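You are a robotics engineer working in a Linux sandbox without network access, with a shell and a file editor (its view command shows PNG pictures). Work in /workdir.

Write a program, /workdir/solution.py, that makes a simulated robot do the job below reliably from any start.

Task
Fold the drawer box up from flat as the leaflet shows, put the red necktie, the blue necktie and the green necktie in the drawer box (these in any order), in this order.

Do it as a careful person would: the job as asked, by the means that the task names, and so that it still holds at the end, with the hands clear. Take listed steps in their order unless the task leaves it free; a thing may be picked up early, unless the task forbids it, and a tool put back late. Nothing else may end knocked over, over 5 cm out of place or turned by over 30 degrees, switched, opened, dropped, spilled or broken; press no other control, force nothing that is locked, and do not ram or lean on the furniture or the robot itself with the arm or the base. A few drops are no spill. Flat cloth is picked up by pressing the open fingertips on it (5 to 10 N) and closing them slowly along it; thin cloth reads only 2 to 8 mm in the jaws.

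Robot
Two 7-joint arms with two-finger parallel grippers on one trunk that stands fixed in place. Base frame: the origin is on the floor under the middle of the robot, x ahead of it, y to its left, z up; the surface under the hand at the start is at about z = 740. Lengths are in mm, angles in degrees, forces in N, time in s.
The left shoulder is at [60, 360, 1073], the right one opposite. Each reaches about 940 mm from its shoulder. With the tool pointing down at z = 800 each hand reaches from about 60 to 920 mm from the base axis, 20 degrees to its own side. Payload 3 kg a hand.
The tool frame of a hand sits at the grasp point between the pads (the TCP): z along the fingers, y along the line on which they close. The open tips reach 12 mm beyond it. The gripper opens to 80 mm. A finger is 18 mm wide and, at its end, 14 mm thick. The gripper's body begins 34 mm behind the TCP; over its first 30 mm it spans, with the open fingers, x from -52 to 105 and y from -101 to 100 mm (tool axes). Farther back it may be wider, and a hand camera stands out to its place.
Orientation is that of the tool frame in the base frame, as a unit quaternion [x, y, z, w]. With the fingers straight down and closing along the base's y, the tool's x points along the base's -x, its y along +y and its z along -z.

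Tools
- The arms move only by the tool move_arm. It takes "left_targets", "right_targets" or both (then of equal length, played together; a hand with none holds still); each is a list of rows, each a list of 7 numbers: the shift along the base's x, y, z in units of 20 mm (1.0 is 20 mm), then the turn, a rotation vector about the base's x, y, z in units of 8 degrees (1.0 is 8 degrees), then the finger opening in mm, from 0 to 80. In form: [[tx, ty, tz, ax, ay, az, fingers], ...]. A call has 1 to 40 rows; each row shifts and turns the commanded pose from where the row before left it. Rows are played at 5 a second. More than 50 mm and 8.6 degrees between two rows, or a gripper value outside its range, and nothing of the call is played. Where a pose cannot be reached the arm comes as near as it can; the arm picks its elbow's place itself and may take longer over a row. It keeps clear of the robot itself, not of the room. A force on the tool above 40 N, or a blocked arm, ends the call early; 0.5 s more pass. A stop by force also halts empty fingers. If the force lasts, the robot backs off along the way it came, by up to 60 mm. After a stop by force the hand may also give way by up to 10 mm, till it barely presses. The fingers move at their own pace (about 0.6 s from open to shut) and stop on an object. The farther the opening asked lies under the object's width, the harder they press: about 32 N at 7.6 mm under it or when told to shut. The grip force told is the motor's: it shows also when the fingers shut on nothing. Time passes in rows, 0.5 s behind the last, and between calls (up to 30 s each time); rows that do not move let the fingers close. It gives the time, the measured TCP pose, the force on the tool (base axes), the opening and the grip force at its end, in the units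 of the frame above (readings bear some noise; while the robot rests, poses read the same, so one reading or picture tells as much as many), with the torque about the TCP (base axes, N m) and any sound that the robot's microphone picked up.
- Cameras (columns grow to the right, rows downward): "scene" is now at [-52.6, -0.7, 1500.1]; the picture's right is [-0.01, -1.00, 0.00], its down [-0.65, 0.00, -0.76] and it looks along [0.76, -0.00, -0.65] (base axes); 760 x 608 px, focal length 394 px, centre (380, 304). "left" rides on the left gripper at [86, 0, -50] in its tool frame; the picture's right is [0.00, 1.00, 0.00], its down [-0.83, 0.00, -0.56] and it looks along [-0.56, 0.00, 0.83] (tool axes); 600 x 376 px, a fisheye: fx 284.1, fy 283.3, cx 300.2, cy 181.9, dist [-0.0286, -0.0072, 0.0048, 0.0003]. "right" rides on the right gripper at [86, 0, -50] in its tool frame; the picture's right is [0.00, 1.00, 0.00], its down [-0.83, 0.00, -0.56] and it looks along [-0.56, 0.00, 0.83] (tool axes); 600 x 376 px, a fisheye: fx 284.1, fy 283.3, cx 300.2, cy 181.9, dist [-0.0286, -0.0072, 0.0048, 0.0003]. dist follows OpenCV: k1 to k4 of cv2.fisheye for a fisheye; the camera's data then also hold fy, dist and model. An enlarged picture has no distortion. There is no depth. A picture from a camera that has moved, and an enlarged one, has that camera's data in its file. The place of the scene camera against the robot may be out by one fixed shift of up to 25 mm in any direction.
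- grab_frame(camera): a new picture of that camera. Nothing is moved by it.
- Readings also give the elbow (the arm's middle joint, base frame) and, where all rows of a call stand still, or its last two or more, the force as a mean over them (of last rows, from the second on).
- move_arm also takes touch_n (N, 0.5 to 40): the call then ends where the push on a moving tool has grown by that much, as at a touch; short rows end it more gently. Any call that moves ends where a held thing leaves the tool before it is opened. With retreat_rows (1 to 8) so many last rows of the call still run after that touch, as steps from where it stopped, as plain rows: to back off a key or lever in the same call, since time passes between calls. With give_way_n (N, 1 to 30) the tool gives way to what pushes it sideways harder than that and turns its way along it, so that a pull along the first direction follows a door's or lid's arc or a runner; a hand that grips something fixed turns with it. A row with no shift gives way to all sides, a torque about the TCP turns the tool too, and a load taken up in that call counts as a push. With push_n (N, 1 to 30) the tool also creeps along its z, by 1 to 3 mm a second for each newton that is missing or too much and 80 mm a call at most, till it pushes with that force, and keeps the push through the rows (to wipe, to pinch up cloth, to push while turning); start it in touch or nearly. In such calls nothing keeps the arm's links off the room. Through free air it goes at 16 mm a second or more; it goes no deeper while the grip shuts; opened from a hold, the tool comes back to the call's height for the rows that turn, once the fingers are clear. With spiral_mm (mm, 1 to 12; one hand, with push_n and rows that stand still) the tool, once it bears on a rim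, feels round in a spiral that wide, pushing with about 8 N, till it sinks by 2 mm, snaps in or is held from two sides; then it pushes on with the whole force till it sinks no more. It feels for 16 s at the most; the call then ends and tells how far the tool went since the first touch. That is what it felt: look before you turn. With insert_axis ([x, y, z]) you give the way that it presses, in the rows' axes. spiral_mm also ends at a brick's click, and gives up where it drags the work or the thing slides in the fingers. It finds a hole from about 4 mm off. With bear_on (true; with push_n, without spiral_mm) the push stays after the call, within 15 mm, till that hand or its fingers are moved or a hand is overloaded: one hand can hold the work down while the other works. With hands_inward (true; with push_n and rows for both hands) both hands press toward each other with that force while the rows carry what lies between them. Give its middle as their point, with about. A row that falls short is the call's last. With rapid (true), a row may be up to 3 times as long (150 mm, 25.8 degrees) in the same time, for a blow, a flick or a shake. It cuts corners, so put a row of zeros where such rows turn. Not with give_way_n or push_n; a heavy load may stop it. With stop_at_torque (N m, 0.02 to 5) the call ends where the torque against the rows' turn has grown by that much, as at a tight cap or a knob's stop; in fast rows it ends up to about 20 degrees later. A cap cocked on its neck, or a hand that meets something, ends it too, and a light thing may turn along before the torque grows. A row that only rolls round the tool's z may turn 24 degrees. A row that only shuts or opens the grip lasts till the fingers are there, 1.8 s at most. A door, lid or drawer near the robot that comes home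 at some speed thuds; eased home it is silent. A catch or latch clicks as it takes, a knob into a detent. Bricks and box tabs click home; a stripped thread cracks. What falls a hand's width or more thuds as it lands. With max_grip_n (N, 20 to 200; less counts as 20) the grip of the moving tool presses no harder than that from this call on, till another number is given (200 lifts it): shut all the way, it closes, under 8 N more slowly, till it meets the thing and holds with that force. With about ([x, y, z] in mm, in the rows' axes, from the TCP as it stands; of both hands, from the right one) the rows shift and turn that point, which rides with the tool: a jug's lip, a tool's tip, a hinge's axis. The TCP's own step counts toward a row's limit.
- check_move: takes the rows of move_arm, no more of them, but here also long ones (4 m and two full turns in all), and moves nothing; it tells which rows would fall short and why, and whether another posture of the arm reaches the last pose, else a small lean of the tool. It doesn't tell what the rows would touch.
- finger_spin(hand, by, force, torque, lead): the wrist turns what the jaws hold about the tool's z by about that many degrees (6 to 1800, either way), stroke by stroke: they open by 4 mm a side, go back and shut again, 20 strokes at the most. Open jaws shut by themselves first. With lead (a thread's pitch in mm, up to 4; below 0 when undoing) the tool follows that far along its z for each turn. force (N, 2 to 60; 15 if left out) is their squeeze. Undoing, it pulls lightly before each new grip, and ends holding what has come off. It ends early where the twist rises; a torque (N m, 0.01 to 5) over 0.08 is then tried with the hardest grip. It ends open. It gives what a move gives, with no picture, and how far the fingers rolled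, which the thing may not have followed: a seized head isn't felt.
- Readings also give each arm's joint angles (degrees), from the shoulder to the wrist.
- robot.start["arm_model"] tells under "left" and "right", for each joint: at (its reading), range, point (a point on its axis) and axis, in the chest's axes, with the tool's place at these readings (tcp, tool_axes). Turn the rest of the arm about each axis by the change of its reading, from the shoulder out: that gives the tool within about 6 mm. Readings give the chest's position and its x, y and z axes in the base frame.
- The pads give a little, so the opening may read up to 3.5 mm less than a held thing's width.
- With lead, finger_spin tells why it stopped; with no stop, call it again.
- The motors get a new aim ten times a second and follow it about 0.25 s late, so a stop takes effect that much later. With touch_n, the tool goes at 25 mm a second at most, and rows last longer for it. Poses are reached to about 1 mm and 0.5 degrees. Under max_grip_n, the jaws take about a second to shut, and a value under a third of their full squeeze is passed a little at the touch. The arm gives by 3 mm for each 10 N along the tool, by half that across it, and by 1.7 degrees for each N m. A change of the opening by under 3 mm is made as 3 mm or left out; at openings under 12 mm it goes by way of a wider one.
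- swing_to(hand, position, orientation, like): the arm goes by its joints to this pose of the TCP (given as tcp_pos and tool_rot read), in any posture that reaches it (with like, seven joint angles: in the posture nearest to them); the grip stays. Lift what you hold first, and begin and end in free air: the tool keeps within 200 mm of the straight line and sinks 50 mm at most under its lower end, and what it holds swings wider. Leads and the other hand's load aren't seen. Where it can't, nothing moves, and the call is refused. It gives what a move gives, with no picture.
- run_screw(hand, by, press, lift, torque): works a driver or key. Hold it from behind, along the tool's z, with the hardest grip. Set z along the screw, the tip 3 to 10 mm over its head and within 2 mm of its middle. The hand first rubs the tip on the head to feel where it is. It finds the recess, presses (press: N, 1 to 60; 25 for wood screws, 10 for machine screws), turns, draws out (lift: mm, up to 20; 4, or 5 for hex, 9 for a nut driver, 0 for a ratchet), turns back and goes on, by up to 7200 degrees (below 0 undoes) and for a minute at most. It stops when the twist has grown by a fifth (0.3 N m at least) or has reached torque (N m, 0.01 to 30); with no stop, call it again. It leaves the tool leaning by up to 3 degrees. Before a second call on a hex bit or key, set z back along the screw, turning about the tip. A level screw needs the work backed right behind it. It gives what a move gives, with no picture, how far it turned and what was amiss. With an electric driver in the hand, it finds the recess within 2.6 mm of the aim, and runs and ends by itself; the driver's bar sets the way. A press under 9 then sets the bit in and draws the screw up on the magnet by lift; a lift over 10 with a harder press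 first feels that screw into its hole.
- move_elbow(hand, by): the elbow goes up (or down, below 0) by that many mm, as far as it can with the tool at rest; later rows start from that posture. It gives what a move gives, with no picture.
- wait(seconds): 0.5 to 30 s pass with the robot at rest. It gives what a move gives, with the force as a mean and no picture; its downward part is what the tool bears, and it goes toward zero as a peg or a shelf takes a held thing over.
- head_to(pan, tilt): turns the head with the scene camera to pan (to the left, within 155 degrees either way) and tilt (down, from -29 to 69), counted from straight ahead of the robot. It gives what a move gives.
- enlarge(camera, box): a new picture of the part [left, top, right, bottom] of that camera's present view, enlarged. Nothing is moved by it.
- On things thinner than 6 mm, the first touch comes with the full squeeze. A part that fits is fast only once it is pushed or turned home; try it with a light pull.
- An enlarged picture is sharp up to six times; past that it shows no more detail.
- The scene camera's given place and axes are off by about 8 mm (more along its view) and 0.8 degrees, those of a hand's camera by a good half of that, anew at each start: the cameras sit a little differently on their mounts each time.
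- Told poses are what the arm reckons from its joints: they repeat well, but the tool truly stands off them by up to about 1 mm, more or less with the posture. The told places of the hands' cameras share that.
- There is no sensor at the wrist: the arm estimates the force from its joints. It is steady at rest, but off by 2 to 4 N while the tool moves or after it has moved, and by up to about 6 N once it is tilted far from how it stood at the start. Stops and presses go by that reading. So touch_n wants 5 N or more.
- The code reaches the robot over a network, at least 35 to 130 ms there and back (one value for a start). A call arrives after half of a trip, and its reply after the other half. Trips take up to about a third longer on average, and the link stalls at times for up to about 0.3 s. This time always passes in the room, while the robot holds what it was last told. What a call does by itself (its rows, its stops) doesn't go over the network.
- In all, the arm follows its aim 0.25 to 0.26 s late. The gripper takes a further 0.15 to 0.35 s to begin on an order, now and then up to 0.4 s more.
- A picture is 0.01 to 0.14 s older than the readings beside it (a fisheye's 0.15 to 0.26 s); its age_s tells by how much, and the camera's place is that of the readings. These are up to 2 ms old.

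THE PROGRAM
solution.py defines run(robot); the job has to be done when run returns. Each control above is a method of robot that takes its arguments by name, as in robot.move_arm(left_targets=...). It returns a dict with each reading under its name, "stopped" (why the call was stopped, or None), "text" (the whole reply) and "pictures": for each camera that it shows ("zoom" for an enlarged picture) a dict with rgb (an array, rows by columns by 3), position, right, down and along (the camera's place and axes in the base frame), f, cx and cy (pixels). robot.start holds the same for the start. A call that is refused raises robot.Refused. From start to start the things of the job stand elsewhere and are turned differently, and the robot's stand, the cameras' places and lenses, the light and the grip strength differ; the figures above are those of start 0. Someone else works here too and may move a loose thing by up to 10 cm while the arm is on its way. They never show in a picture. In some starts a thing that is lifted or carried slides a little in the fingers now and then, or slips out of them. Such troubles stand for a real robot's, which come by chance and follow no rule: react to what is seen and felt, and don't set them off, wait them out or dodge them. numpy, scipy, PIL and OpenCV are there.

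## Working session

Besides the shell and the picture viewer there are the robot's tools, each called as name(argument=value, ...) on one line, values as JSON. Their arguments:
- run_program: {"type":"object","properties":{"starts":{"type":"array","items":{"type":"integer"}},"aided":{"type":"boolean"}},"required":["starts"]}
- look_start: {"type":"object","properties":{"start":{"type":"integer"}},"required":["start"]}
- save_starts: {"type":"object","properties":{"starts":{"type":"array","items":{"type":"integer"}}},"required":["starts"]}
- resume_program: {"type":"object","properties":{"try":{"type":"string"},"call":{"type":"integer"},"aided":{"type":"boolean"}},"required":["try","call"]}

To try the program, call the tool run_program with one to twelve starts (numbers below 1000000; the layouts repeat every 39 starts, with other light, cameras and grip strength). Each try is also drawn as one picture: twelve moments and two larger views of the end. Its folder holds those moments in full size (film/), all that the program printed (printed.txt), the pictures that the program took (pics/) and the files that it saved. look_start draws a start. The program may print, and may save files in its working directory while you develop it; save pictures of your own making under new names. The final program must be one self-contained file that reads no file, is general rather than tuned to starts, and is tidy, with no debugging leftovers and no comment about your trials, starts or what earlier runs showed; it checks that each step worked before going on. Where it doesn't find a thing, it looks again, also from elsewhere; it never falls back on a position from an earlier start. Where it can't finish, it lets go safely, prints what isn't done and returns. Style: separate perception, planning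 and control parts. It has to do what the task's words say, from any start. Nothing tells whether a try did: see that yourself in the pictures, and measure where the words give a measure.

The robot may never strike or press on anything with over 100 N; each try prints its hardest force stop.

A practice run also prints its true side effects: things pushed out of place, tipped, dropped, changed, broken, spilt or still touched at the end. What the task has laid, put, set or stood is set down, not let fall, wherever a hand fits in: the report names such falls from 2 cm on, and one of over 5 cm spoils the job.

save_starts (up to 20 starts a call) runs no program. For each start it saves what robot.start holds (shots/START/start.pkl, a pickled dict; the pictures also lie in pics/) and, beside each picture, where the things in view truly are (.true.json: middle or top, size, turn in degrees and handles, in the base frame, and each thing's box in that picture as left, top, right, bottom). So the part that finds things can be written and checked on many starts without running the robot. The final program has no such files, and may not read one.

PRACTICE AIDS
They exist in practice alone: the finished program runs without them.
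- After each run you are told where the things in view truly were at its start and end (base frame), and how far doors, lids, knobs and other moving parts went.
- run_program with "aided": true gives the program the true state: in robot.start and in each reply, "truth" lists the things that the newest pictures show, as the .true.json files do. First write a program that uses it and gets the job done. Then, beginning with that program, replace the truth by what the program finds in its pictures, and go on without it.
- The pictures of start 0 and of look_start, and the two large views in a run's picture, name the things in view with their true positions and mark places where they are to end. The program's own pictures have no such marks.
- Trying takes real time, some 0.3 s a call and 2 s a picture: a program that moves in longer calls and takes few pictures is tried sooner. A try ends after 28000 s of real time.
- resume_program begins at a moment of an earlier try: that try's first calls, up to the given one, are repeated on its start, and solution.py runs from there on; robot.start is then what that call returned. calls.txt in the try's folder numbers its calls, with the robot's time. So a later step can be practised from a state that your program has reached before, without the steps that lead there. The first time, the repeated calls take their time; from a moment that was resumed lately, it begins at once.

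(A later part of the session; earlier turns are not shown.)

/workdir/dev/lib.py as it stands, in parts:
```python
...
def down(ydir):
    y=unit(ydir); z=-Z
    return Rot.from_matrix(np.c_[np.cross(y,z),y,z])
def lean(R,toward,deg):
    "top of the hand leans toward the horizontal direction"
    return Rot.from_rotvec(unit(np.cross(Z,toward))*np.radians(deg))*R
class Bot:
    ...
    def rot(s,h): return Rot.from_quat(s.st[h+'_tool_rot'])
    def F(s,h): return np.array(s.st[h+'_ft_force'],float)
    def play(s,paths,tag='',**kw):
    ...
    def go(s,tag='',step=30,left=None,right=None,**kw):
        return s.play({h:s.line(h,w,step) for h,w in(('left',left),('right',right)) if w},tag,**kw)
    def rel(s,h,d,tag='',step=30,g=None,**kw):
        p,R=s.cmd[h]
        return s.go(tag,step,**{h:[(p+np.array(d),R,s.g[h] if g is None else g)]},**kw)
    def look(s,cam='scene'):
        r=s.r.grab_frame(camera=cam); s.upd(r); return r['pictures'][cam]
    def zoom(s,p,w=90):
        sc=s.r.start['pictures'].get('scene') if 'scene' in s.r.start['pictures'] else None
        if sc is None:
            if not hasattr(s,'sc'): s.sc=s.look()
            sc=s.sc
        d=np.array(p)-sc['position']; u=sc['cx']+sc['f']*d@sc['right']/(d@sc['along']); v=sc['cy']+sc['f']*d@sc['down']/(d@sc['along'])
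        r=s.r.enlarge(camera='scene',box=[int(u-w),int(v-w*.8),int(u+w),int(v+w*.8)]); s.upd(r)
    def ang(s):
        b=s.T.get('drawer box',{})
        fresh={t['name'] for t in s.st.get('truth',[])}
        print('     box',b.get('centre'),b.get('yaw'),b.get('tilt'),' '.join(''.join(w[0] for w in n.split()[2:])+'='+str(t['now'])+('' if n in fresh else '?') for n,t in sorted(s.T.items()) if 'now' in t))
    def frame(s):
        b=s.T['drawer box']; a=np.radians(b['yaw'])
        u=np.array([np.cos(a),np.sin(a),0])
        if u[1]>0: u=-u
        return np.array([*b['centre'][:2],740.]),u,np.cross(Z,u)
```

resume_program(try="010_start37", call=6, aided=true)

```text
start 37: the program ran to its end; ended at 21 s after 14 calls; force stops 0; side effects: tie box is still touched; picture: runs/011_start37/film.png
truly, at the start (base frame, mm): drawer box middle [597.0, 146.0, 741.0], turned -87.0 degrees; necktie middle [628.0, -219.0, 776.0], turned -173.0 degrees; drawer box inside top [601.0, 146.0, 743.0], turned -87.0 degrees; necktie middle [537.0, -230.0, 776.0], turned -103.0 degrees; necktie middle [446.0, -240.0, 776.0], turned -33.0 degrees; necktie board middle [537.0, -230.0, 744.0], turned 97.0 degrees; drawer box leaflet middle [876.0, 241.0, 873.0], turned -77.0 degrees; drawer box left back ear middle [691.0, 308.0, 741.0], turned to 0.0 degrees (shut 90.0, open 0.0); drawer box back wall middle [700.0, 151.0, 741.0], turned to 0.0 degrees (shut 90.0, open 0.0); drawer box left outer wall middle [589.0, 306.0, 741.0], turned to 0.0 degrees (shut 90.0, open 0.0); drawer box left wall top middle [587.0, 340.0, 741.0], turned to 0.0 degrees (shut 90.0, open 0.0); drawer box right inner wall middle [608.0, -83.0, 741.0], turned to 0.0 degrees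 (shut 90.0, open 0.0); drawer box right front ear middle [503.0, -16.0, 741.0], turned to 0.0 degrees (shut 90.0, open 0.0); drawer box left inner wall middle [586.0, 375.0, 741.0], turned to 0.0 degrees (shut 90.0, open 0.0); drawer box right wall top middle [606.0, -49.0, 741.0], turned to 0.0 degrees (shut 90.0, open 0.0); drawer box left front ear middle [487.0, 298.0, 741.0], turned to 0.0 degrees (shut 90.0, open 0.0)
truly, at the end (base frame, mm): drawer box middle [601.0, 146.0, 741.0], turned -88.0 degrees; necktie middle [628.0, -219.0, 776.0], turned -173.0 degrees; drawer box inside top [605.0, 147.0, 743.0], turned -88.0 degrees; necktie middle [537.0, -230.0, 776.0], turned -103.0 degrees; necktie middle [446.0, -240.0, 776.0], turned -33.0 degrees; drawer box front wall middle [498.0, 143.0, 742.0], turned to 1.1 degrees (shut 90.0, open 0.0); drawer box back wall middle [705.0, 150.0, 742.0], turned to 0.0 degrees (shut 90.0, open 0.0); drawer box left front ear middle [495.0, 300.0, 742.0], turned to 0.0 degrees (shut 90.0, open 0.0); drawer box right outer wall middle [606.0, -13.0, 742.0], turned to 0.0 degrees (shut 90.0, open 0.0); drawer box right back ear middle [708.0, -8.0, 742.0], turned to 0.0 degrees (shut 90.0, open 0.0); drawer box left outer wall middle [596.0, 306.0, 742.0], turned to 0.0 degrees (shut 90.0, open 0.0); drawer box right wall top middle [608.0, -48.0, 742.0], turned to -0.0 degrees (shut 90.0, open 0.0); small folded red t-shirt middle [520.0, 258.0, 611.0], turned -89.0 degrees; drawer box right front ear middle [505.0, -14.0, 742.0], turned to 0.0 degrees (shut 90.0, open 0.0); drawer box left wall top middle [595.0, 341.0, 742.0], turned to 0.0 degrees (shut 90.0, open 0.0); drawer box right inner wall middle [609.0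, -83.0, 742.0], turned to -0.0 degrees (shut 90.0, open 0.0)
truly, parts that move: drawer box left back ear turns from 90 (shut) to 0 (open) degrees: 0 at the start, 0 to 0 on the way, 0 at the end; drawer box back wall turns from 90 (shut) to 0 (open) degrees: 0 at the start, 0 to 0 on the way, 0 at the end; drawer box left outer wall turns from 90 (shut) to 0 (open) degrees: 0 at the start, 0 to 0 on the way, 0 at the end; drawer box left wall top turns from 90 (shut) to 0 (open) degrees: 0 at the start, 0 to 0 on the way, 0 at the end; drawer box right inner wall turns from 90 (shut) to 0 (open) degrees: 0 at the start, 0 to 0 on the way, -0 at the end; drawer box right front ear turns from 90 (shut) to 0 (open) degrees: 0 at the start, 0 to 0 on the way, 0 at the end; drawer box left inner wall turns from 90 (shut) to 0 (open) degrees: 0 at the start, 0 to 0 on the way, 0 at the end; drawer box right wall top turns from 90 (shut) to 0 (open) degrees: 0 at the start, 0 to 0 on the way, -0 at the end
 rwt=-0.0
[12.8] in l:[496.6 195.  756. ] e[ 0.5 -0.3  0.2] F[-3.  -1.3 -1.3] g79.9 r:[630.4  93.8 755. ] e[0. 0. 0.] F[-6.9 -5.2 19.3] g50.0 
     box [597.0, 146.0, 741.0] -87.0 0 bw=0.0 fw=0.0 lfe=0.0 low=0.0 lwt=-0.0 rbe=0.0 rfe=0.0 row=0.0 rwt=-0.0
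[13.6] in l:[497.8 194.9 755.9] e[-0.3 -0.5  0.1] F[-1.2  0.3 -2.4] g79.9 r:[630.4  93.8 755. ] e[0. 0. 0.] F[-6.9 -5.4 19.8] g50.0 
     box [597.0, 146.0, 741.0] -87.0 0 bw=0.0 fw=0.0 lfe=0.0 low=0.0 lwt=-0.0 rbe=0.0 rfe=0.0 row=0.0 rwt=-0.0
[15.1] in l:[500.3 195.5 755.6] e[ 0.2 -0.  -0.2] F[-4.8  1.4 -0.4] g79.9 r:[630.6  93.9 755.1] e[0.2 0.1 0.1] F[-6.  -4.8 19.5] g50.0 
     box [598.0, 146.0, 741.0] -87.0 0 bw=0.0 fw=0.0 lfe=0.0 low=0.0 lwt=-0.0 rbe=0.0 rfe=0.0 row=0.0 rwt=-0.0
[15.8] in l:[501.3 195.7 755.5] e[-0.8  0.1 -0.3] F[-7.9  1.1  0.2] g79.9 r:[631.2  93.6 755.2] e[ 0.8 -0.2  0.2] F[-3.6 -3.7 19.4] g50.0 
     box [598.0, 146.0, 741.0] -87.0 0 bw=0.0 fw=-0.0 lfe=0.0 low=0.0 lwt=-0.0 rbe=0.0 rfe=0.0 row=0.0 rwt=-0.0
[16.6] in l:[502.6 195.9 755.3] e[-1.5  0.2 -0.5] F[-9.1  1.6  0.3] g79.9 r:[631.7  93.8 755. ] e[1.3 0.  0. ] F[-3.6 -4.9 21.4] g50.0 
     box [599.0, 146.0, 741.0] -88.0 0 bw=0.0 fw=-0.0 lfe=0.0 low=0.0 lwt=0.0 rbe=0.0 rfe=0.0 row=0.0 rwt=-0.0
[17.4] up l:[503.8 196.3 756.5] e[-1.   0.5 -1.3] F[-8.1  1.1 -1.7] g79.9 r:[632.2  93.8 755. ] e[1.8 0.  0. ] F[-1.5 -4.  19.2] g50.0 
     box [600.0, 146.0, 741.0] -88.0 0 bw=0.0 fw=0.9 lfe=0.0 low=0.0 lwt=0.0 rbe=0.0 rfe=0.0 row=0.0 rwt=-0.0
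[18.1] up l:[503.9 196.1 758.4] e[-1.6  0.3 -1.4] F[-6.5  2.5 -3.8] g79.9 r:[632.2  93.8 755. ] e[1.8 0.  0. ] F[-1.7 -3.8 19.7] g50.0 
     box [600.0, 146.0, 741.0] -88.0 0 bw=0.0 fw=2.7 lfe=0.0 low=0.0 lwt=0.0 rbe=0.0 rfe=0.0 row=0.0 rwt=-0.0
[19.6] up l:[506.5 195.7 761.1] e[ 0.3 -0.1 -0.7] F[-1.2  0.6 -3.7] g79.9 r:[632.6  94.  755.1] e[2.2 0.2 0.1] F[-0.1 -3.3 19.6] g49.6 
     box [601.0, 146.0, 741.0] -88.0 0 bw=0.0 fw=1.1 lfe=0.0 low=0.0 lwt=0.0 rbe=0.0 rfe=0.0 riw=-0.0 row=0.0 rwt=-0.0
[20.4] up l:[507.3 195.6 763.5] e[ 0.4 -0.3 -0.3] F[-1.2  1.2 -2.9] g79.9 r:[632.6  94.  755.1] e[2.2 0.2 0.1] F[-0.1 -3.7 19.2] g49.6 
     box [601.0, 146.0, 741.0] -88.0 0 bw=0.0 fw=1.1 lfe=0.0 low=0.0 lwt=0.0 rbe=0.0 rfe=0.0 riw=-0.0 row=0.0 rwt=-0.0
[21.1] up l:[508.1 195.3 765.5] e[ 0.5 -0.6 -0.3] F[-2.5  0.8 -0.6] g79.9 r:[632.6  94.  755.1] e[2.2 0.2 0.1] F[ 0.  -3.7 19.5] g49.6 
     box [601.0, 146.0, 741.0] -88.0 0 bw=0.0 fw=1.1 lfe=0.0 low=0.0 lwt=0.0 rbe=0.0 rfe=0.0 riw=-0.0 row=0.0 rwt=-0.0
```

```bash
cd /workdir; cat $(ls -d runs/* | tail -1)/printed.txt | cut -c1-200 | head -12
```

```text
[12.1] in l:[493.9 194.6 756. ] e[-0.2 -0.6  0.2] F[-1.1 -0.8 -0.6] g79.9 r:[630.4  93.8 755. ] e[0. 0. 0.] F[-7.1 -5.7 19.5] g50.0 
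     box [597.0, 146.0, 741.0] -87.0 0 bw=0.0 fw=0.0 lfe=0.0 low=0.0 lwt=-0.0 rbe=0.0 rfe=0.0 row=0.0 rwt=-0.0
[12.8] in l:[496.6 195.  756. ] e[ 0.5 -0.3  0.2] F[-3.  -1.3 -1.3] g79.9 r:[630.4  93.8 755. ] e[0. 0. 0.] F[-6.9 -5.2 19.3] g50.0 
     box [597.0, 146.0, 741.0] -87.0 0 bw=0.0 fw=0.0 lfe=0.0 low=0.0 lwt=-0.0 rbe=0.0 rfe=0.0 row=0.0 rwt=-0.0
[13.6] in l:[497.8 194.9 755.9] e[-0.3 -0.5  0.1] F[-1.2  0.3 -2.4] g79.9 r:[630.4  93.8 755. ] e[0. 0. 0.] F[-6.9 -5.4 19.8] g50.0 
     box [597.0, 146.0, 741.0] -87.0 0 bw=0.0 fw=0.0 lfe=0.0 low=0.0 lwt=-0.0 rbe=0.0 rfe=0.0 row=0.0 rwt=-0.0
[15.1] in l:[500.3 195.5 755.6] e[ 0.2 -0.  -0.2] F[-4.8  1.4 -0.4] g79.9 r:[630.6  93.9 755.1] e[0.2 0.1 0.1] F[-6.  -4.8 19.5] g50.0 
     box [598.0, 146.0, 741.0] -87.0 0 bw=0.0 fw=0.0 lfe=0.0 low=0.0 lwt=-0.0 rbe=0.0 rfe=0.0 row=0.0 rwt=-0.0
[15.8] in l:[501.3 195.7 755.5] e[-0.8  0.1 -0.3] F[-7.9  1.1  0.2] g79.9 r:[631.2  93.6 755.2] e[ 0.8 -0.2  0.2] F[-3.6 -3.7 19.4] g50.0 
     box [598.0, 146.0, 741.0] -87.0 0 bw=0.0 fw=-0.0 lfe=0.0 low=0.0 lwt=-0.0 rbe=0.0 rfe=0.0 row=0.0 rwt=-0.0
[16.6] in l:[502.6 195.9 755.3] e[-1.5  0.2 -0.5] F[-9.1  1.6  0.3] g79.9 r:[631.7  93.8 755. ] e[1.3 0.  0. ] F[-3.6 -4.9 21.4] g50.0 
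     box [599.0, 146.0, 741.0] -88.0 0 bw=0.0 fw=-0.0 lfe=0.0 low=0.0 lwt=0.0 rbe=0.0 rfe=0.0 row=0.0 rwt=-0.0
```

```bash
cd /workdir; cat > dev/e1.py <<'E'
def run(robot):
    B=Bot(robot); c,u,v=B.frame()
    RR=down(-v)
    RL=down(-u)
    ph=c+u*50+v*55+Z*3
    def tcp(q,R): return q-R.apply([-9,0,12])
    e=c-u*55-v*135
    B.go('above',left=[(tcp(e-v*6+Z*100,RL),RL,80)],right=[(ph+Z*100-RR.apply([0,0,12]),RR,0)])
    B.go('near',left=[(tcp(e-v*6+Z*8,RL),RL,80)],right=[(ph+Z*4-RR.apply([0,0,12]),RR,0)])
    B.play({'right':[B.cmd['right']+(0,)]*8},'bear',push_n=25,bear_on=True)
    B.rel('left',[0,0,-20],'touch',step=1,touch_n=6)
    print(np.degrees((B.rot('left')*RL.inv()).as_rotvec()))
    B.rel('left',v*4,'in'); B.ang()
    for i in range(3):
        B.rel('left',v*2,'in'); B.ang()
    for i in range(4):
        B.rel('left',v*0.5+Z*2.5,'up'); B.ang()
    fw=B.T['drawer box front wall']['now']
    if fw<4: 
        B.zoom(c-v*135,60); return
    p1=B.cmd['left'][0].copy()-Z*10; rad=63
    for a in (20,30,40,50):
        t=np.radians(a)
        B.go(f'arc{a}',step=2,left=[(p1+v*rad*(1-np.cos(t))+Z*rad*np.sin(t),RL,80)]); B.ang()
    B.zoom(c-v*135,60)
E
cat dev/lib.py dev/e1.py > solution.py
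```

```text
(no output)
```

run_program(starts=[37], aided=true)

```text
start 37: the program ran to its end; ended at 24 s after 17 calls; force stops 0; side effects: tie box is still touched; picture: runs/012_start37/film.png
truly, at the start (base frame, mm): drawer box middle [597.0, 146.0, 741.0], turned -87.0 degrees; necktie middle [628.0, -219.0, 776.0], turned -173.0 degrees; drawer box inside top [601.0, 146.0, 743.0], turned -87.0 degrees; necktie middle [537.0, -230.0, 776.0], turned -103.0 degrees; necktie middle [446.0, -240.0, 776.0], turned -33.0 degrees; necktie board middle [537.0, -230.0, 744.0], turned 97.0 degrees; drawer box leaflet middle [876.0, 241.0, 873.0], turned -77.0 degrees; drawer box left back ear middle [691.0, 308.0, 741.0], turned to 0.0 degrees (shut 90.0, open 0.0); drawer box back wall middle [700.0, 151.0, 741.0], turned to 0.0 degrees (shut 90.0, open 0.0); drawer box left outer wall middle [589.0, 306.0, 741.0], turned to 0.0 degrees (shut 90.0, open 0.0); drawer box left wall top middle [587.0, 340.0, 741.0], turned to 0.0 degrees (shut 90.0, open 0.0); drawer box right inner wall middle [608.0, -83.0, 741.0], turned to 0.0 degrees (shut 90.0, open 0.0); drawer box right front ear middle [503.0, -16.0, 741.0], turned to 0.0 degrees (shut 90.0, open 0.0); drawer box left inner wall middle [586.0, 375.0, 741.0], turned to 0.0 degrees (shut 90.0, open 0.0); drawer box right wall top middle [606.0, -49.0, 741.0], turned to 0.0 degrees (shut 90.0, open 0.0); drawer box left front ear middle [487.0, 298.0, 741.0], turned to 0.0 degrees (shut 90.0, open 0.0)
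truly, at the end (base frame, mm): drawer box middle [600.0, 148.0, 741.0], turned -88.0 degrees; necktie middle [628.0, -219.0, 776.0], turned -173.0 degrees; drawer box inside top [604.0, 148.0, 743.0], turned -88.0 degrees; necktie middle [537.0, -230.0, 776.0], turned -103.0 degrees; necktie middle [446.0, -240.0, 776.0], turned -33.0 degrees; drawer box back wall middle [703.0, 152.0, 742.0], turned to 0.0 degrees (shut 90.0, open 0.0); drawer box front wall middle [497.0, 143.0, 742.0], turned to 0.7 degrees (shut 90.0, open 0.0); drawer box right back ear middle [708.0, -5.0, 742.0], turned to 0.0 degrees (shut 90.0, open 0.0); drawer box left front ear middle [491.0, 300.0, 742.0], turned to 0.0 degrees (shut 90.0, open 0.0); drawer box right outer wall middle [606.0, -12.0, 742.0], turned to 0.0 degrees (shut 90.0, open 0.0); drawer box right wall top middle [608.0, -47.0, 742.0], turned to -0.0 degrees (shut 90.0, open 0.0); drawer box left outer wall middle [593.0, 308.0, 742.0], turned to 0.0 degrees (shut 90.0, open 0.0); drawer box right inner wall middle [609.0, -81.0, 742.0], turned to -0.0 degrees (shut 90.0, open 0.0); drawer box right front ear middle [505.0, -14.0, 742.0], turned to 0.0 degrees (shut 90.0, open 0.0); drawer box left wall top middle [591.0, 342.0, 742.0], turned to -0.0 degrees (shut 90.0, open 0.0); small folded red t-shirt middle [520.0, 258.0, 611.0], turned -89.0 degrees
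truly, parts that move: drawer box left back ear turns from 90 (shut) to 0 (open) degrees: 0 at the start, 0 to 0 on the way, 0 at the end; drawer box back wall turns from 90 (shut) to 0 (open) degrees: 0 at the start, 0 to 0 on the way, 0 at the end; drawer box left outer wall turns from 90 (shut) to 0 (open) degrees: 0 at the start, 0 to 0 on the way, 0 at the end; drawer box left wall top turns from 90 (shut) to 0 (open) degrees: 0 at the start, 0 to 0 on the way, -0 at the end; drawer box right inner wall turns from 90 (shut) to 0 (open) degrees: 0 at the start, 0 to 0 on the way, -0 at the end; drawer box right front ear turns from 90 (shut) to 0 (open) degrees: 0 at the start, 0 to 0 on the way, 0 at the end; drawer box left inner wall turns from 90 (shut) to 0 (open) degrees: 0 at the start, 0 to 0 on the way, 0 at the end; drawer box right wall top turns from 90 (shut) to 0 (open) degrees: 0 at the start, 0 to 0 on the way, -0 at the end
rbe=0.0 rfe=0.0 riw=-0.0 row=0.0 rwt=-0.0
[13.8] in l:[452.9 192.9 752.4] e[-1.4 -0.7 -0.2] F[-7.   0.1  2. ] g79.9 r:[656.8 100.6 755. ] e[2.3 1.7 0. ] F[-6.3 -5.8 25.4] g0.0 
     box [598.0, 147.0, 741.0] -87.0 0 bw=0.0 fw=-0.0 lbe=0.0? lfe=0.0 liw=0.0? low=0.0 lwt=0.0? rbe=0.0 rfe=0.0 riw=-0.0 row=0.0 rwt=-0.0
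[14.6] up l:[453.5 193.7 753.2] e[-1.3  0.1 -1.9] F[-5.8  0.1 -2.1] g79.9 r:[657.  100.6 755. ] e[2.5 1.7 0. ] F[-6.1 -5.8 24.8] g0.0 
     box [599.0, 147.0, 741.0] -87.0 0 bw=0.0 fw=0.7 lbe=0.0? lfe=0.0 liw=0.0? low=0.0 lwt=0.0? rbe=0.0 rfe=0.0 riw=-0.0 row=0.0 rwt=-0.0
[15.3] up l:[453.5 193.6 755.6] e[-1.8 -0.  -2. ] F[-3.9 -0.3 -2.8] g79.9 r:[657.1 100.6 755. ] e[2.6 1.7 0. ] F[-6.  -5.7 25. ] g0.0 
     box [599.0, 147.0, 742.0] -87.0 0 bw=0.0 fw=2.7 lbe=0.0? lfe=0.0 liw=0.0? low=0.0 lwt=0.0? rbe=0.0 rfe=0.0 riw=-0.0 row=0.0 rwt=-0.0
[16.1] up l:[454.1 193.9 757.5] e[-1.7  0.2 -2.6] F[-6.3 -0.2 -4.4] g79.9 r:[657.2 100.8 755. ] e[2.7 1.9 0. ] F[-6.2 -4.9 24.3] g0.0 
     box [599.0, 147.0, 742.0] -87.0 0 bw=0.0 fw=3.5 lbe=0.0? lfe=0.0 liw=0.0? low=0.0 lwt=0.0? rbe=0.0 rfe=0.0 riw=-0.0 row=0.0 rwt=-0.0
[16.9] up l:[454.4 194.2 759.4] e[-1.9  0.5 -3.2] F[-6.4  0.2 -3.9] g79.9 r:[657.3 100.8 755. ] e[2.8 1.9 0. ] F[-5.2 -4.  24.2] g0.0 
     box [599.0, 148.0, 742.0] -88.0 0 bw=0.0 fw=5.4 lbe=0.0? lfe=0.0 liw=0.0? low=0.0 lwt=0.0? rbe=0.0 rfe=0.0 riw=-0.0 row=0.0 rwt=-0.0
[18.8] arc20 l:[459.4 193.3 772.1] e[-0.7 -0.6 -2. ] F[-1.3  0.4 -1.8] g79.9 r:[657.5 100.9 755. ] e[3. 2. 0.] F[-4.9 -4.8 24. ] g0.0 
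     box [600.0, 148.0, 741.0] -88.0 0 bw=0.0 fw=0.7 lbe=0.0? lfe=0.0 liw=0.0? low=0.0 lwt=0.0? rbe=0.0 rfe=0.0 riw=-0.0 row=0.0 rwt=-0.0
[20.6] arc30 l:[465.  193.  783.4] e[ 0.3 -1.1 -0.7] F[-2.2  2.1 -2.1] g79.9 r:[657.5 100.9 755. ] e[3. 2. 0.] F[-5.  -4.7 24.5] g0.0 
     box [600.0, 148.0, 741.0] -88.0 0 bw=0.0 fw=0.7 lbe=0.0? lfe=0.0 liw=0.0? low=0.0 lwt=-0.0 rbe=0.0 rfe=0.0 riw=-0.0 row=0.0 rwt=-0.0
[22.3] arc40 l:[470.8 193.8 791.9] e[-0.2 -0.7 -1.2] F[-1.2  2.1 -1.1] g79.9 r:[657.5 100.9 755. ] e[3. 2. 0.] F[-4.3 -4.  23.5] g0.0 
     box [600.0, 148.0, 741.0] -88.0 0 bw=0.0 fw=0.7 lbe=0.0? lfe=0.0 liw=0.0? low=0.0 lwt=-0.0 rbe=0.0 rfe=0.0 riw=-0.0 row=0.0 rwt=-0.0
[24.1] arc50 l:[478.7 194.1 799.7] e[-0.1 -0.8 -1.2] F[-1.  -1.3 -1.7] g79.9 r:[657.5 100.9 755. ] e[3. 2. 0.] F[-4.6 -4.5 24. ] g0.0 
     box [600.0, 148.0, 741.0] -88.0 0 bw=0.0 fw=0.7 lbe=0.0? lfe=0.0 liw=0.0? low=0.0 lwt=-0.0 rbe=0.0 rfe=0.0 riw=-0.0 row=0.0 rwt=-0.0
```

```bash
cd /workdir; cat $(ls -d runs/* | tail -1)/printed.txt | cut -c1-200 | head -12
```

```text
[3.7] above l:[444.2 193.1 852. ] e[-0.1  0.   0. ] F[-0.7  0.2 -1.5] g79.9 r:[655.2  99.  855.2] e[0.7 0.1 0.2] F[ 0.1 -0.2 -0.7] g0.0 
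[5.2] near l:[444.5 192.8 759.8] e[ 0.2 -0.3 -0.2] F[-2.7  0.6 -0.1] g79.9 r:[654.6  99.1 759. ] e[0.1 0.2 0. ] F[-0.6 -1.7  2.9] g0.0 
[7.3] bear l:[443.7 192.8 760.1] e[-0.6 -0.3  0.1] F[-1.7  0.9 -0.6] g79.9 r:[656.7 100.5 755. ] e[ 2.2  1.6 -4. ] F[-7.  -6.1 25.8] g0.0 
[10.1] touch l:[444.  192.3 752.6] e[-0.3 -0.8 12.6] F[ 1.1  1.4 -1.2] g79.9 r:[656.7 100.5 755. ] e[2.2 1.6 0. ] F[-6.9 -6.  25.8] g0.0 stopped in row 11 (left hand): the force on the tool changed by
[-0.   0.1 -0.1]
[11.6] in l:[448.1 192.2 752.4] e[-0.2 -1.1 -0.2] F[-3.1 -0.4  0.1] g79.9 r:[656.8 100.5 755. ] e[2.3 1.6 0. ] F[-7.1 -6.1 25.8] g0.0 
     box [598.0, 147.0, 741.0] -87.0 0 bw=0.0 fw=-0.0 lbe=0.0? lfe=0.0 liw=0.0? low=0.0 lwt=0.0? rbe=0.0 rfe=0.0 riw=-0.0 row=0.0 rwt=-0.0
[12.3] in l:[450.4 193.  752.4] e[ 0.1 -0.4 -0.2] F[-3.4 -1.4  2.1] g79.9 r:[656.8 100.5 755. ] e[2.3 1.6 0. ] F[-6.7 -6.1 25.9] g0.0 
     box [598.0, 147.0, 741.0] -87.0 0 bw=0.0 fw=-0.0 lbe=0.0? lfe=0.0 liw=0.0? low=0.0 lwt=0.0? rbe=0.0 rfe=0.0 riw=-0.0 row=0.0 rwt=-0.0
[13.1] in l:[452.1 193.4 752.3] e[-0.2 -0.1 -0.3] F[-3.5 -1.3  1.1] g79.9 r:[656.8 100.5 755. ] e[2.3 1.6 0. ] F[-6.5 -5.7 25.2] g0.0 
     box [598.0, 147.0, 741.0] -87.0 0 bw=0.0 fw=-0.0 lbe=0.0? lfe=0.0 liw=0.0? low=0.0 lwt=0.0? rbe=0.0 rfe=0.0 riw=-0.0 row=0.0 rwt=-0.0
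[13.8] in l:[452.9 192.9 752.4] e[-1.4 -0.7 -0.2] F[-7.   0.1  2. ] g79.9 r:[656.8 100.6 755. ] e[2.3 1.7 0. ] F[-6.3 -5.8 25.4] g0.0 
```

```bash
cd /workdir; cat > dev/e1.py <<'E'
def run(robot):
    B=Bot(robot); c,u,v=B.frame()
    RR=down(u)
    RL=down(-u)
    ph=c+u*20+v*50+Z*3
    def tcp(q,R): return q-R.apply([-9,0,12])
    e=c-u*20-v*135
    p,R=B.cmd['right']
    B.go('turn',right=[(p,down(-v),80),(p,RR,80)])
    B.go('above',left=[(tcp(e-v*6+Z*100,RL),RL,80)],right=[(ph+Z*100-RR.apply([0,0,12]),RR,80)])
    B.go('near',left=[(tcp(e-v*6+Z*8,RL),RL,80)],right=[(ph+Z*4-RR.apply([0,0,12]),RR,80)])
    B.play({'right':[B.cmd['right']+(80,)]*8},'bear',push_n=25,bear_on=True)
    B.rel('left',[0,0,-20],'touch',step=1,touch_n=6)
    B.rel('left',v*15,'edge',step=1,touch_n=7); B.ang()
    p1=B.cmd['left'][0].copy(); print((p1-c)@v)
    p1=p1+v*2.5
    B.go('load',left=[(p1,RL,80)]); B.ang()
    rad=63
    def arc(a): t=np.radians(a); return p1+v*(rad*(1-np.cos(t))+a*0.03)+Z*rad*np.sin(t)
    B.play({'left':[(arc(a),RL,80) for a in range(4,41,4)]},'arc40'); B.ang()
    B.zoom(c-v*135,60)
    if B.T['drawer box front wall']['now']<10: return
    def q(r,a,ln=15):
        t=np.radians(a); R=lean(RL,-v,ln); return tcp(c-u*20-v*(71.5+r*np.cos(t)+1.5*np.sin(t))+Z*(1.5+r*np.sin(t)-1.5*np.cos(t)),R),R,80
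    B.play({'left':[(arc(a),RL,80) for a in range(44,61,4)]},'arc60'); B.ang()
    for a in (75,90):
        B.go(f'arc{a}',step=4,left=[q(55,a)]); B.ang()
    B.go('back',step=6,left=[q(55,70),q(55,40),q(70,20)]); B.ang()
    B.zoom(c-v*135,60)
E
cat dev/lib.py dev/e1.py > solution.py
```

```text
(no output)
```

run_program(starts=[37], aided=true)

```text
start 37: the program ran to its end; ended at 23 s after 9 calls; force stops 0; side effects: tie box is still touched; picture: runs/013_start37/film.png
truly, at the start (base frame, mm): drawer box middle [597.0, 146.0, 741.0], turned -87.0 degrees; necktie middle [628.0, -219.0, 776.0], turned -173.0 degrees; drawer box inside top [601.0, 146.0, 743.0], turned -87.0 degrees; necktie middle [537.0, -230.0, 776.0], turned -103.0 degrees; necktie middle [446.0, -240.0, 776.0], turned -33.0 degrees; necktie board middle [537.0, -230.0, 744.0], turned 97.0 degrees; drawer box leaflet middle [876.0, 241.0, 873.0], turned -77.0 degrees; drawer box left back ear middle [691.0, 308.0, 741.0], turned to 0.0 degrees (shut 90.0, open 0.0); drawer box back wall middle [700.0, 151.0, 741.0], turned to 0.0 degrees (shut 90.0, open 0.0); drawer box left outer wall middle [589.0, 306.0, 741.0], turned to 0.0 degrees (shut 90.0, open 0.0); drawer box left wall top middle [587.0, 340.0, 741.0], turned to 0.0 degrees (shut 90.0, open 0.0); drawer box right inner wall middle [608.0, -83.0, 741.0], turned to 0.0 degrees (shut 90.0, open 0.0); drawer box right front ear middle [503.0, -16.0, 741.0], turned to 0.0 degrees (shut 90.0, open 0.0); drawer box left inner wall middle [586.0, 375.0, 741.0], turned to 0.0 degrees (shut 90.0, open 0.0); drawer box right wall top middle [606.0, -49.0, 741.0], turned to 0.0 degrees (shut 90.0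, open 0.0); drawer box left front ear middle [487.0, 298.0, 741.0], turned to 0.0 degrees (shut 90.0, open 0.0)
truly, at the end (base frame, mm): drawer box middle [598.0, 147.0, 741.0], turned -87.0 degrees; necktie middle [628.0, -219.0, 776.0], turned -173.0 degrees; drawer box inside top [602.0, 147.0, 743.0], turned -87.0 degrees; necktie middle [537.0, -230.0, 776.0], turned -103.0 degrees; necktie middle [446.0, -240.0, 776.0], turned -33.0 degrees; drawer box front wall middle [495.0, 142.0, 742.0], turned to 0.0 degrees (shut 90.0, open 0.0); drawer box back wall middle [701.0, 152.0, 742.0], turned to 0.0 degrees (shut 90.0, open 0.0); drawer box right back ear middle [707.0, -5.0, 742.0], turned to 0.0 degrees (shut 90.0, open 0.0); drawer box left front ear middle [489.0, 299.0, 742.0], turned to 0.0 degrees (shut 90.0, open 0.0); drawer box right outer wall middle [606.0, -13.0, 742.0], turned to 0.0 degrees (shut 90.0, open 0.0); drawer box right wall top middle [607.0, -48.0, 742.0], turned to -0.0 degrees (shut 90.0, open 0.0); drawer box right front ear middle [504.0, -15.0, 742.0], turned to 0.0 degrees (shut 90.0, open 0.0); drawer box left back ear middle [692.0, 309.0, 742.0], turned to 0.0 degrees (shut 90.0, open 0.0); drawer box left outer wall middle [590.0, 307.0, 742.0], turned to 0.0 degrees (shut 90.0, open 0.0); small folded red t-shirt middle [520.0, 258.0, 611.0], turned -89.0 degrees; small folded teal t-shirt middle [524.0, 251.0, 590.0], turned -91.0 degrees
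truly, parts that move: drawer box left back ear turns from 90 (shut) to 0 (open) degrees: 0 at the start, 0 to 0 on the way, 0 at the end; drawer box back wall turns from 90 (shut) to 0 (open) degrees: 0 at the start, 0 to 0 on the way, 0 at the end; drawer box left outer wall turns from 90 (shut) to 0 (open) degrees: 0 at the start, 0 to 0 on the way, 0 at the end; drawer box left wall top turns from 90 (shut) to 0 (open) degrees: 0 at the start, 0 to 0 on the way, 0 at the end; drawer box right inner wall turns from 90 (shut) to 0 (open) degrees: 0 at the start, 0 to 0 on the way, 0 at the end; drawer box right front ear turns from 90 (shut) to 0 (open) degrees: 0 at the start, 0 to 0 on the way, 0 at the end; drawer box left inner wall turns from 90 (shut) to 0 (open) degrees: 0 at the start, 0 to 0 on the way, 0 at the end; drawer box right wall top turns from 90 (shut) to 0 (open) degrees: 0 at the start, 0 to 0 on the way, -0 at the end
[5.4] turn l:[ 651.2  230.3 1068.6] e[-0.2  0.   0.1] F[0.2 1.4 0.2] g79.9 r:[ 448.6 -262.7  999.1] e[-0.5 -0.2 -0.1] F[-0.7 -2.4  0.3] g79.9 
[10.1] above l:[445.  157.5 852.1] e[-1.2 -0.6  0.1] F[ 0.9  2.1 -0.3] g79.9 r:[647.3 128.1 855.3] e[-0.7 -0.5  0.3] F[-0.5 -2.3 -0.3] g79.9 
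[11.6] near l:[445.3 158.1 759.6] e[-0.9 -0.  -0.4] F[-2.6 -0.9 -1.6] g79.9 r:[647.5 127.9 759.1] e[-0.5 -0.7  0.1] F[-1.3 -2.2 -1.2] g79.9 
[13.8] bear l:[444.9 158.  760.1] e[-1.3 -0.1  0.1] F[-3.8 -0.5 -2.2] g79.9 r:[648.7 129.6 755. ] e[ 0.7  1.  -4. ] F[-7.5 -6.9 24.9] g79.9 
[16.4] touch l:[445.1 157.3 752.6] e[-1.1 -0.8 12.6] F[-1.3  0.8 -2.1] g79.9 r:[648.8 129.6 755. ] e[0.8 1.  0. ] F[-7.4 -6.4 25.2] g79.9 stopped in row 10 (left hand): the force on the tool changed by as much as was asked; the 
[20.1] edge l:[446.  157.6 752.8] e[-15.1  -1.3   0.2] F[-1.2 -0.5 -1.5] g79.9 r:[648.8 129.7 755. ] e[0.8 1.1 0. ] F[-7.3 -6.4 25. ] g79.9 
     box [598.0, 147.0, 741.0] -87.0 0 bw=0.0 fw=0.0 lbe=0.0 lfe=0.0 liw=0.0? low=0.0 lwt=0.0? rbe=0.0 rfe=0.0 riw=0.0? row=0.0 rwt=-0.0
-134.99999999999997
[20.9] load l:[446.  157.6 752.9] e[-17.6  -1.4   0.3] F[-1.2 -0.4 -1.4] g79.9 r:[648.8 129.7 755. ] e[0.8 1.1 0. ] F[-7.2 -6.2 25.2] g79.9 
     box [598.0, 147.0, 741.0] -87.0 0 bw=0.0 fw=0.0 lbe=0.0 lfe=0.0 liw=0.0? low=0.0 lwt=0.0? rbe=0.0 rfe=0.0 riw=0.0? row=0.0 rwt=-0.0
[22.5] arc40 l:[447.3 157.2 761.6] e[-32.3  -2.7 -31.5] F[-1.1  0.6 -1.3] g79.9 r:[648.9 129.7 755. ] e[0.9 1.1 0. ] F[-7.2 -6.3 25.1] g79.9 
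     box [598.0, 147.0, 741.0] -87.0 0 bw=0.0 fw=0.0 lbe=0.0 lfe=0.0 liw=0.0? low=0.0 lwt=0.0? rbe=0.0 rfe=0.0 riw=0.0? row=0.0 rwt=-0.0
```

```bash
cd /workdir; cat $(ls -d runs/* | tail -1)/printed.txt | cut -c1-200 | head -12
```

```text
[5.4] turn l:[ 651.2  230.3 1068.6] e[-0.2  0.   0.1] F[0.2 1.4 0.2] g79.9 r:[ 448.6 -262.7  999.1] e[-0.5 -0.2 -0.1] F[-0.7 -2.4  0.3] g79.9 
[10.1] above l:[445.  157.5 852.1] e[-1.2 -0.6  0.1] F[ 0.9  2.1 -0.3] g79.9 r:[647.3 128.1 855.3] e[-0.7 -0.5  0.3] F[-0.5 -2.3 -0.3] g79.9 
[11.6] near l:[445.3 158.1 759.6] e[-0.9 -0.  -0.4] F[-2.6 -0.9 -1.6] g79.9 r:[647.5 127.9 759.1] e[-0.5 -0.7  0.1] F[-1.3 -2.2 -1.2] g79.9 
[13.8] bear l:[444.9 158.  760.1] e[-1.3 -0.1  0.1] F[-3.8 -0.5 -2.2] g79.9 r:[648.7 129.6 755. ] e[ 0.7  1.  -4. ] F[-7.5 -6.9 24.9] g79.9 
[16.4] touch l:[445.1 157.3 752.6] e[-1.1 -0.8 12.6] F[-1.3  0.8 -2.1] g79.9 r:[648.8 129.6 755. ] e[0.8 1.  0. ] F[-7.4 -6.4 25.2] g79.9 stopped in row 10 (left hand): the force on the tool changed b
[20.1] edge l:[446.  157.6 752.8] e[-15.1  -1.3   0.2] F[-1.2 -0.5 -1.5] g79.9 r:[648.8 129.7 755. ] e[0.8 1.1 0. ] F[-7.3 -6.4 25. ] g79.9 
     box [598.0, 147.0, 741.0] -87.0 0 bw=0.0 fw=0.0 lbe=0.0 lfe=0.0 liw=0.0? low=0.0 lwt=0.0? rbe=0.0 rfe=0.0 riw=0.0? row=0.0 rwt=-0.0
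-134.99999999999997
[20.9] load l:[446.  157.6 752.9] e[-17.6  -1.4   0.3] F[-1.2 -0.4 -1.4] g79.9 r:[648.8 129.7 755. ] e[0.8 1.1 0. ] F[-7.2 -6.2 25.2] g79.9 
     box [598.0, 147.0, 741.0] -87.0 0 bw=0.0 fw=0.0 lbe=0.0 lfe=0.0 liw=0.0? low=0.0 lwt=0.0? rbe=0.0 rfe=0.0 riw=0.0? row=0.0 rwt=-0.0
[22.5] arc40 l:[447.3 157.2 761.6] e[-32.3  -2.7 -31.5] F[-1.1  0.6 -1.3] g79.9 r:[648.9 129.7 755. ] e[0.9 1.1 0. ] F[-7.2 -6.3 25.1] g79.9 
     box [598.0, 147.0, 741.0] -87.0 0 bw=0.0 fw=0.0 lbe=0.0 lfe=0.0 liw=0.0? low=0.0 lwt=0.0? rbe=0.0 rfe=0.0 riw=0.0? row=0.0 rwt=-0.0
```

View /workdir/runs/013_start37/film/11_23s.png

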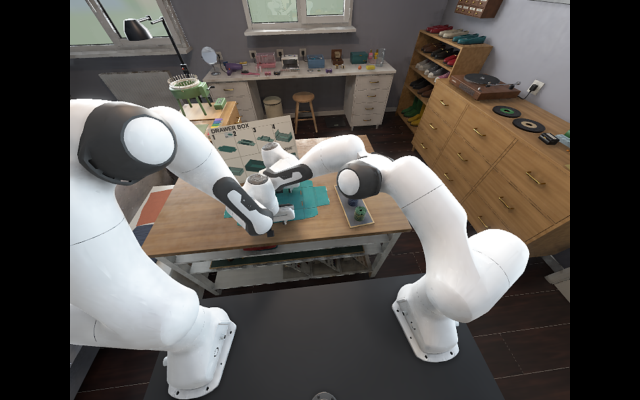

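```bash
cd /workdir; ls runs/013_start37/*; python3 -c "import mujoco; print(mujoco.__version__)"
```

```text
runs/013_start37/calls.txt
runs/013_start37/film.png
runs/013_start37/printed.txt
runs/013_start37/solution.py

runs/013_start37/film:
00_0s.png
01_0s.png
02_5s.png
03_5s.png
04_5s.png
05_12s.png
06_12s.png
07_20s.png
08_20s.png
09_20s.png
10_23s.png
11_23s.png

runs/013_start37/pics:
000_left.json
000_left.png
000_right.json
000_right.png
000_scene.json
000_scene.png
012_zoom.json
012_zoom.png
3.10.0
```

```bash
cd /workdir; sed -i 's/ph=c+u\*20+v\*50/ph=c+u*75+v*55/; s/c-u\*20/c-u*50/g' dev/e1.py; cat dev/lib.py dev/e1.py > solution.py
```

```text
(no output)
```

run_program(starts=[37], aided=true)

```text
start 37: the program ran to its end; ended at 22 s after 9 calls; force stops 0; side effects: tie box is still touched; picture: runs/014_start37/film.png
truly, at the start (base frame, mm): drawer box middle [597.0, 146.0, 741.0], turned -87.0 degrees; necktie middle [628.0, -219.0, 776.0], turned -173.0 degrees; drawer box inside top [601.0, 146.0, 743.0], turned -87.0 degrees; necktie middle [537.0, -230.0, 776.0], turned -103.0 degrees; necktie middle [446.0, -240.0, 776.0], turned -33.0 degrees; necktie board middle [537.0, -230.0, 744.0], turned 97.0 degrees; drawer box leaflet middle [876.0, 241.0, 873.0], turned -77.0 degrees; drawer box left back ear middle [691.0, 308.0, 741.0], turned to 0.0 degrees (shut 90.0, open 0.0); drawer box back wall middle [700.0, 151.0, 741.0], turned to 0.0 degrees (shut 90.0, open 0.0); drawer box left outer wall middle [589.0, 306.0, 741.0], turned to 0.0 degrees (shut 90.0, open 0.0); drawer box left wall top middle [587.0, 340.0, 741.0], turned to 0.0 degrees (shut 90.0, open 0.0); drawer box right inner wall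 middle [608.0, -83.0, 741.0], turned to 0.0 degrees (shut 90.0, open 0.0); drawer box right front ear middle [503.0, -16.0, 741.0], turned to 0.0 degrees (shut 90.0, open 0.0); drawer box left inner wall middle [586.0, 375.0, 741.0], turned to 0.0 degrees (shut 90.0, open 0.0); drawer box right wall top middle [606.0, -49.0, 741.0], turned to 0.0 degrees (shut 90.0, open 0.0); drawer box left front ear middle [487.0, 298.0, 741.0], turned to 0.0 degrees (shut 90.0, open 0.0)
truly, at the end (base frame, mm): drawer box middle [599.0, 147.0, 741.0], turned -87.0 degrees; necktie middle [628.0, -219.0, 776.0], turned -173.0 degrees; drawer box inside top [603.0, 147.0, 743.0], turned -87.0 degrees; necktie middle [537.0, -230.0, 776.0], turned -103.0 degrees; necktie middle [446.0, -240.0, 776.0], turned -33.0 degrees; drawer box front wall middle [496.0, 142.0, 742.0], turned to 1.3 degrees (shut 90.0, open 0.0); drawer box back wall middle [702.0, 152.0, 742.0], turned to 0.0 degrees (shut 90.0, open 0.0); drawer box right back ear middle [708.0, -6.0, 742.0], turned to 0.0 degrees (shut 90.0, open 0.0); drawer box right outer wall middle [606.0, -13.0, 742.0], turned to 0.0 degrees (shut 90.0, open 0.0); drawer box left front ear middle [490.0, 300.0, 742.0], turned to 0.0 degrees (shut 90.0, open 0.0); drawer box right wall top middle [608.0, -48.0, 742.0], turned to -0.0 degrees (shut 90.0, open 0.0); drawer box right inner wall middle [609.0, -82.0, 742.0], turned to -0.0 degrees (shut 90.0, open 0.0); drawer box left outer wall middle [592.0, 307.0, 742.0], turned to 0.0 degrees (shut 90.0, open 0.0); drawer box right front ear middle [504.0, -15.0, 742.0], turned to 0.0 degrees (shut 90.0, open 0.0); small folded red t-shirt middle [520.0, 258.0, 611.0], turned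 -89.0 degrees; drawer box left wall top middle [590.0, 342.0, 742.0], turned to -0.0 degrees (shut 90.0, open 0.0)
truly, parts that move: drawer box left back ear turns from 90 (shut) to 0 (open) degrees: 0 at the start, 0 to 0 on the way, 0 at the end; drawer box back wall turns from 90 (shut) to 0 (open) degrees: 0 at the start, 0 to 0 on the way, 0 at the end; drawer box left outer wall turns from 90 (shut) to 0 (open) degrees: 0 at the start, 0 to 0 on the way, 0 at the end; drawer box left wall top turns from 90 (shut) to 0 (open) degrees: 0 at the start, 0 to 0 on the way, -0 at the end; drawer box right inner wall turns from 90 (shut) to 0 (open) degrees: 0 at the start, 0 to 0 on the way, -0 at the end; drawer box right front ear turns from 90 (shut) to 0 (open) degrees: 0 at the start, 0 to 0 on the way, 0 at the end; drawer box left inner wall turns from 90 (shut) to 0 (open) degrees: 0 at the start, 0 to 0 on the way, 0 at the end; drawer box right wall top turns from 90 (shut) to 0 (open) degrees: 0 at the start, 0 to 0 on the way, -0 at the end
[5.3] turn l:[ 651.4  230.2 1068.6] e[ 0.  -0.1  0.1] F[ 0.4 -0.8 -0.5] g79.9 r:[ 448.6 -262.7  999.2] e[-0.5 -0.2  0. ] F[-0.3 -2.  -1.3] g79.9 
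[8.9] above l:[444.1 188.  852.3] e[-0.5 -0.1  0.3] F[ 0.2  0.8 -1.2] g79.9 r:[656.4  73.4 855.2] e[ 0.6 -0.6  0.2] F[-2.  -2.7  1.3] g79.9 
[10.2] near l:[444.3 188.4 759.4] e[-0.3  0.3 -0.6] F[-1.6  0.3 -2.4] g79.9 r:[656.5  73.9 759.4] e[ 0.7 -0.1  0.4] F[-0.1 -1.4  0.1] g79.9 
[12.4] bear l:[443.8 188.5 759.8] e[-0.8  0.4 -0.2] F[-1.6  0.9 -2.9] g79.9 r:[657.1  74.5 754.8] e[ 1.3  0.5 -4.2] F[-9.7 -6.9 25.1] g79.9 
[15.0] touch l:[444.1 187.7 752.4] e[-0.5 -0.4 12.4] F[ 0.6 -0.3 -0.2] g79.9 r:[657.1  74.6 754.8] e[1.3 0.6 0. ] F[-9.5 -6.7 25.4] g79.9 stopped in row 10 (left hand): the force on the tool changed by as much as was asked; the 
[18.3] edge l:[452.6 188.8 752.5] e[-7.  -0.1  0.1] F[ 0.6 -0.7 -1.3] g79.9 r:[657.7  75.  755. ] e[1.9 1.  0.2] F[-5.8 -4.2 25. ] g79.9 stopped in row 14 (left hand): the force on the tool changed by as much as was asked; the 
     box [598.0, 147.0, 741.0] -87.0 0 bw=0.0 fw=0.0 lbe=0.0? lfe=0.0 liw=0.0? low=0.0 lwt=0.0? rbe=0.0 rfe=0.0 riw=-0.0 row=0.0 rwt=-0.0
-141.96212589136243
[19.1] load l:[453.3 188.4 752.4] e[-1.8 -0.2  0. ] F[-5.3  1.9  1.3] g79.9 r:[657.8  75.  755. ] e[2.  1.  0.2] F[-4.9 -4.  24.4] g79.9 
     box [599.0, 147.0, 741.0] -87.0 0 bw=0.0 fw=-0.0 lbe=0.0? lfe=0.0 liw=0.0? low=0.0 lwt=0.0? rbe=0.0 rfe=0.0 riw=-0.0 row=0.0 rwt=-0.0
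[21.6] arc40 l:[471.3 188.9 793.5] e[ 0.3 -0.6  0.6] F[-2.  -0.2 -2.3] g79.9 r:[658.   75.1 755. ] e[2.2 1.1 0.2] F[-5.2 -3.4 23.7] g79.9 
     box [599.0, 147.0, 741.0] -87.0 0 bw=0.0 fw=1.3 lbe=0.0? lfe=0.0 liw=0.0? low=0.0 lwt=-0.0 rbe=0.0 rfe=0.0 riw=-0.0 row=0.0 rwt=-0.0
```

```bash
cd /workdir; cat > dev/e1.py <<'E'
def run(robot):
    B=Bot(robot); B.look(); c,u,v=B.frame(); c=np.array([598,147,740.])
    for i in range(3):
        B.rel('left',v*2,'in'); B.ang()
    a=0
    for i in range(16):
        t=np.radians(a+2)
        f=-B.F('left')@v
        B.rel('left',(v*np.sin(t)+Z*np.cos(t))*4+v*np.clip((15-f)*0.2,-1,1.5),'up'); B.ang()
        n=B.T['drawer box front wall']['now']
        if n<a-1: break
        a=n
    B.zoom(c-v*135,60)
E
cat dev/lib.py dev/e1.py > solution.py
```

```text
(no output)
```

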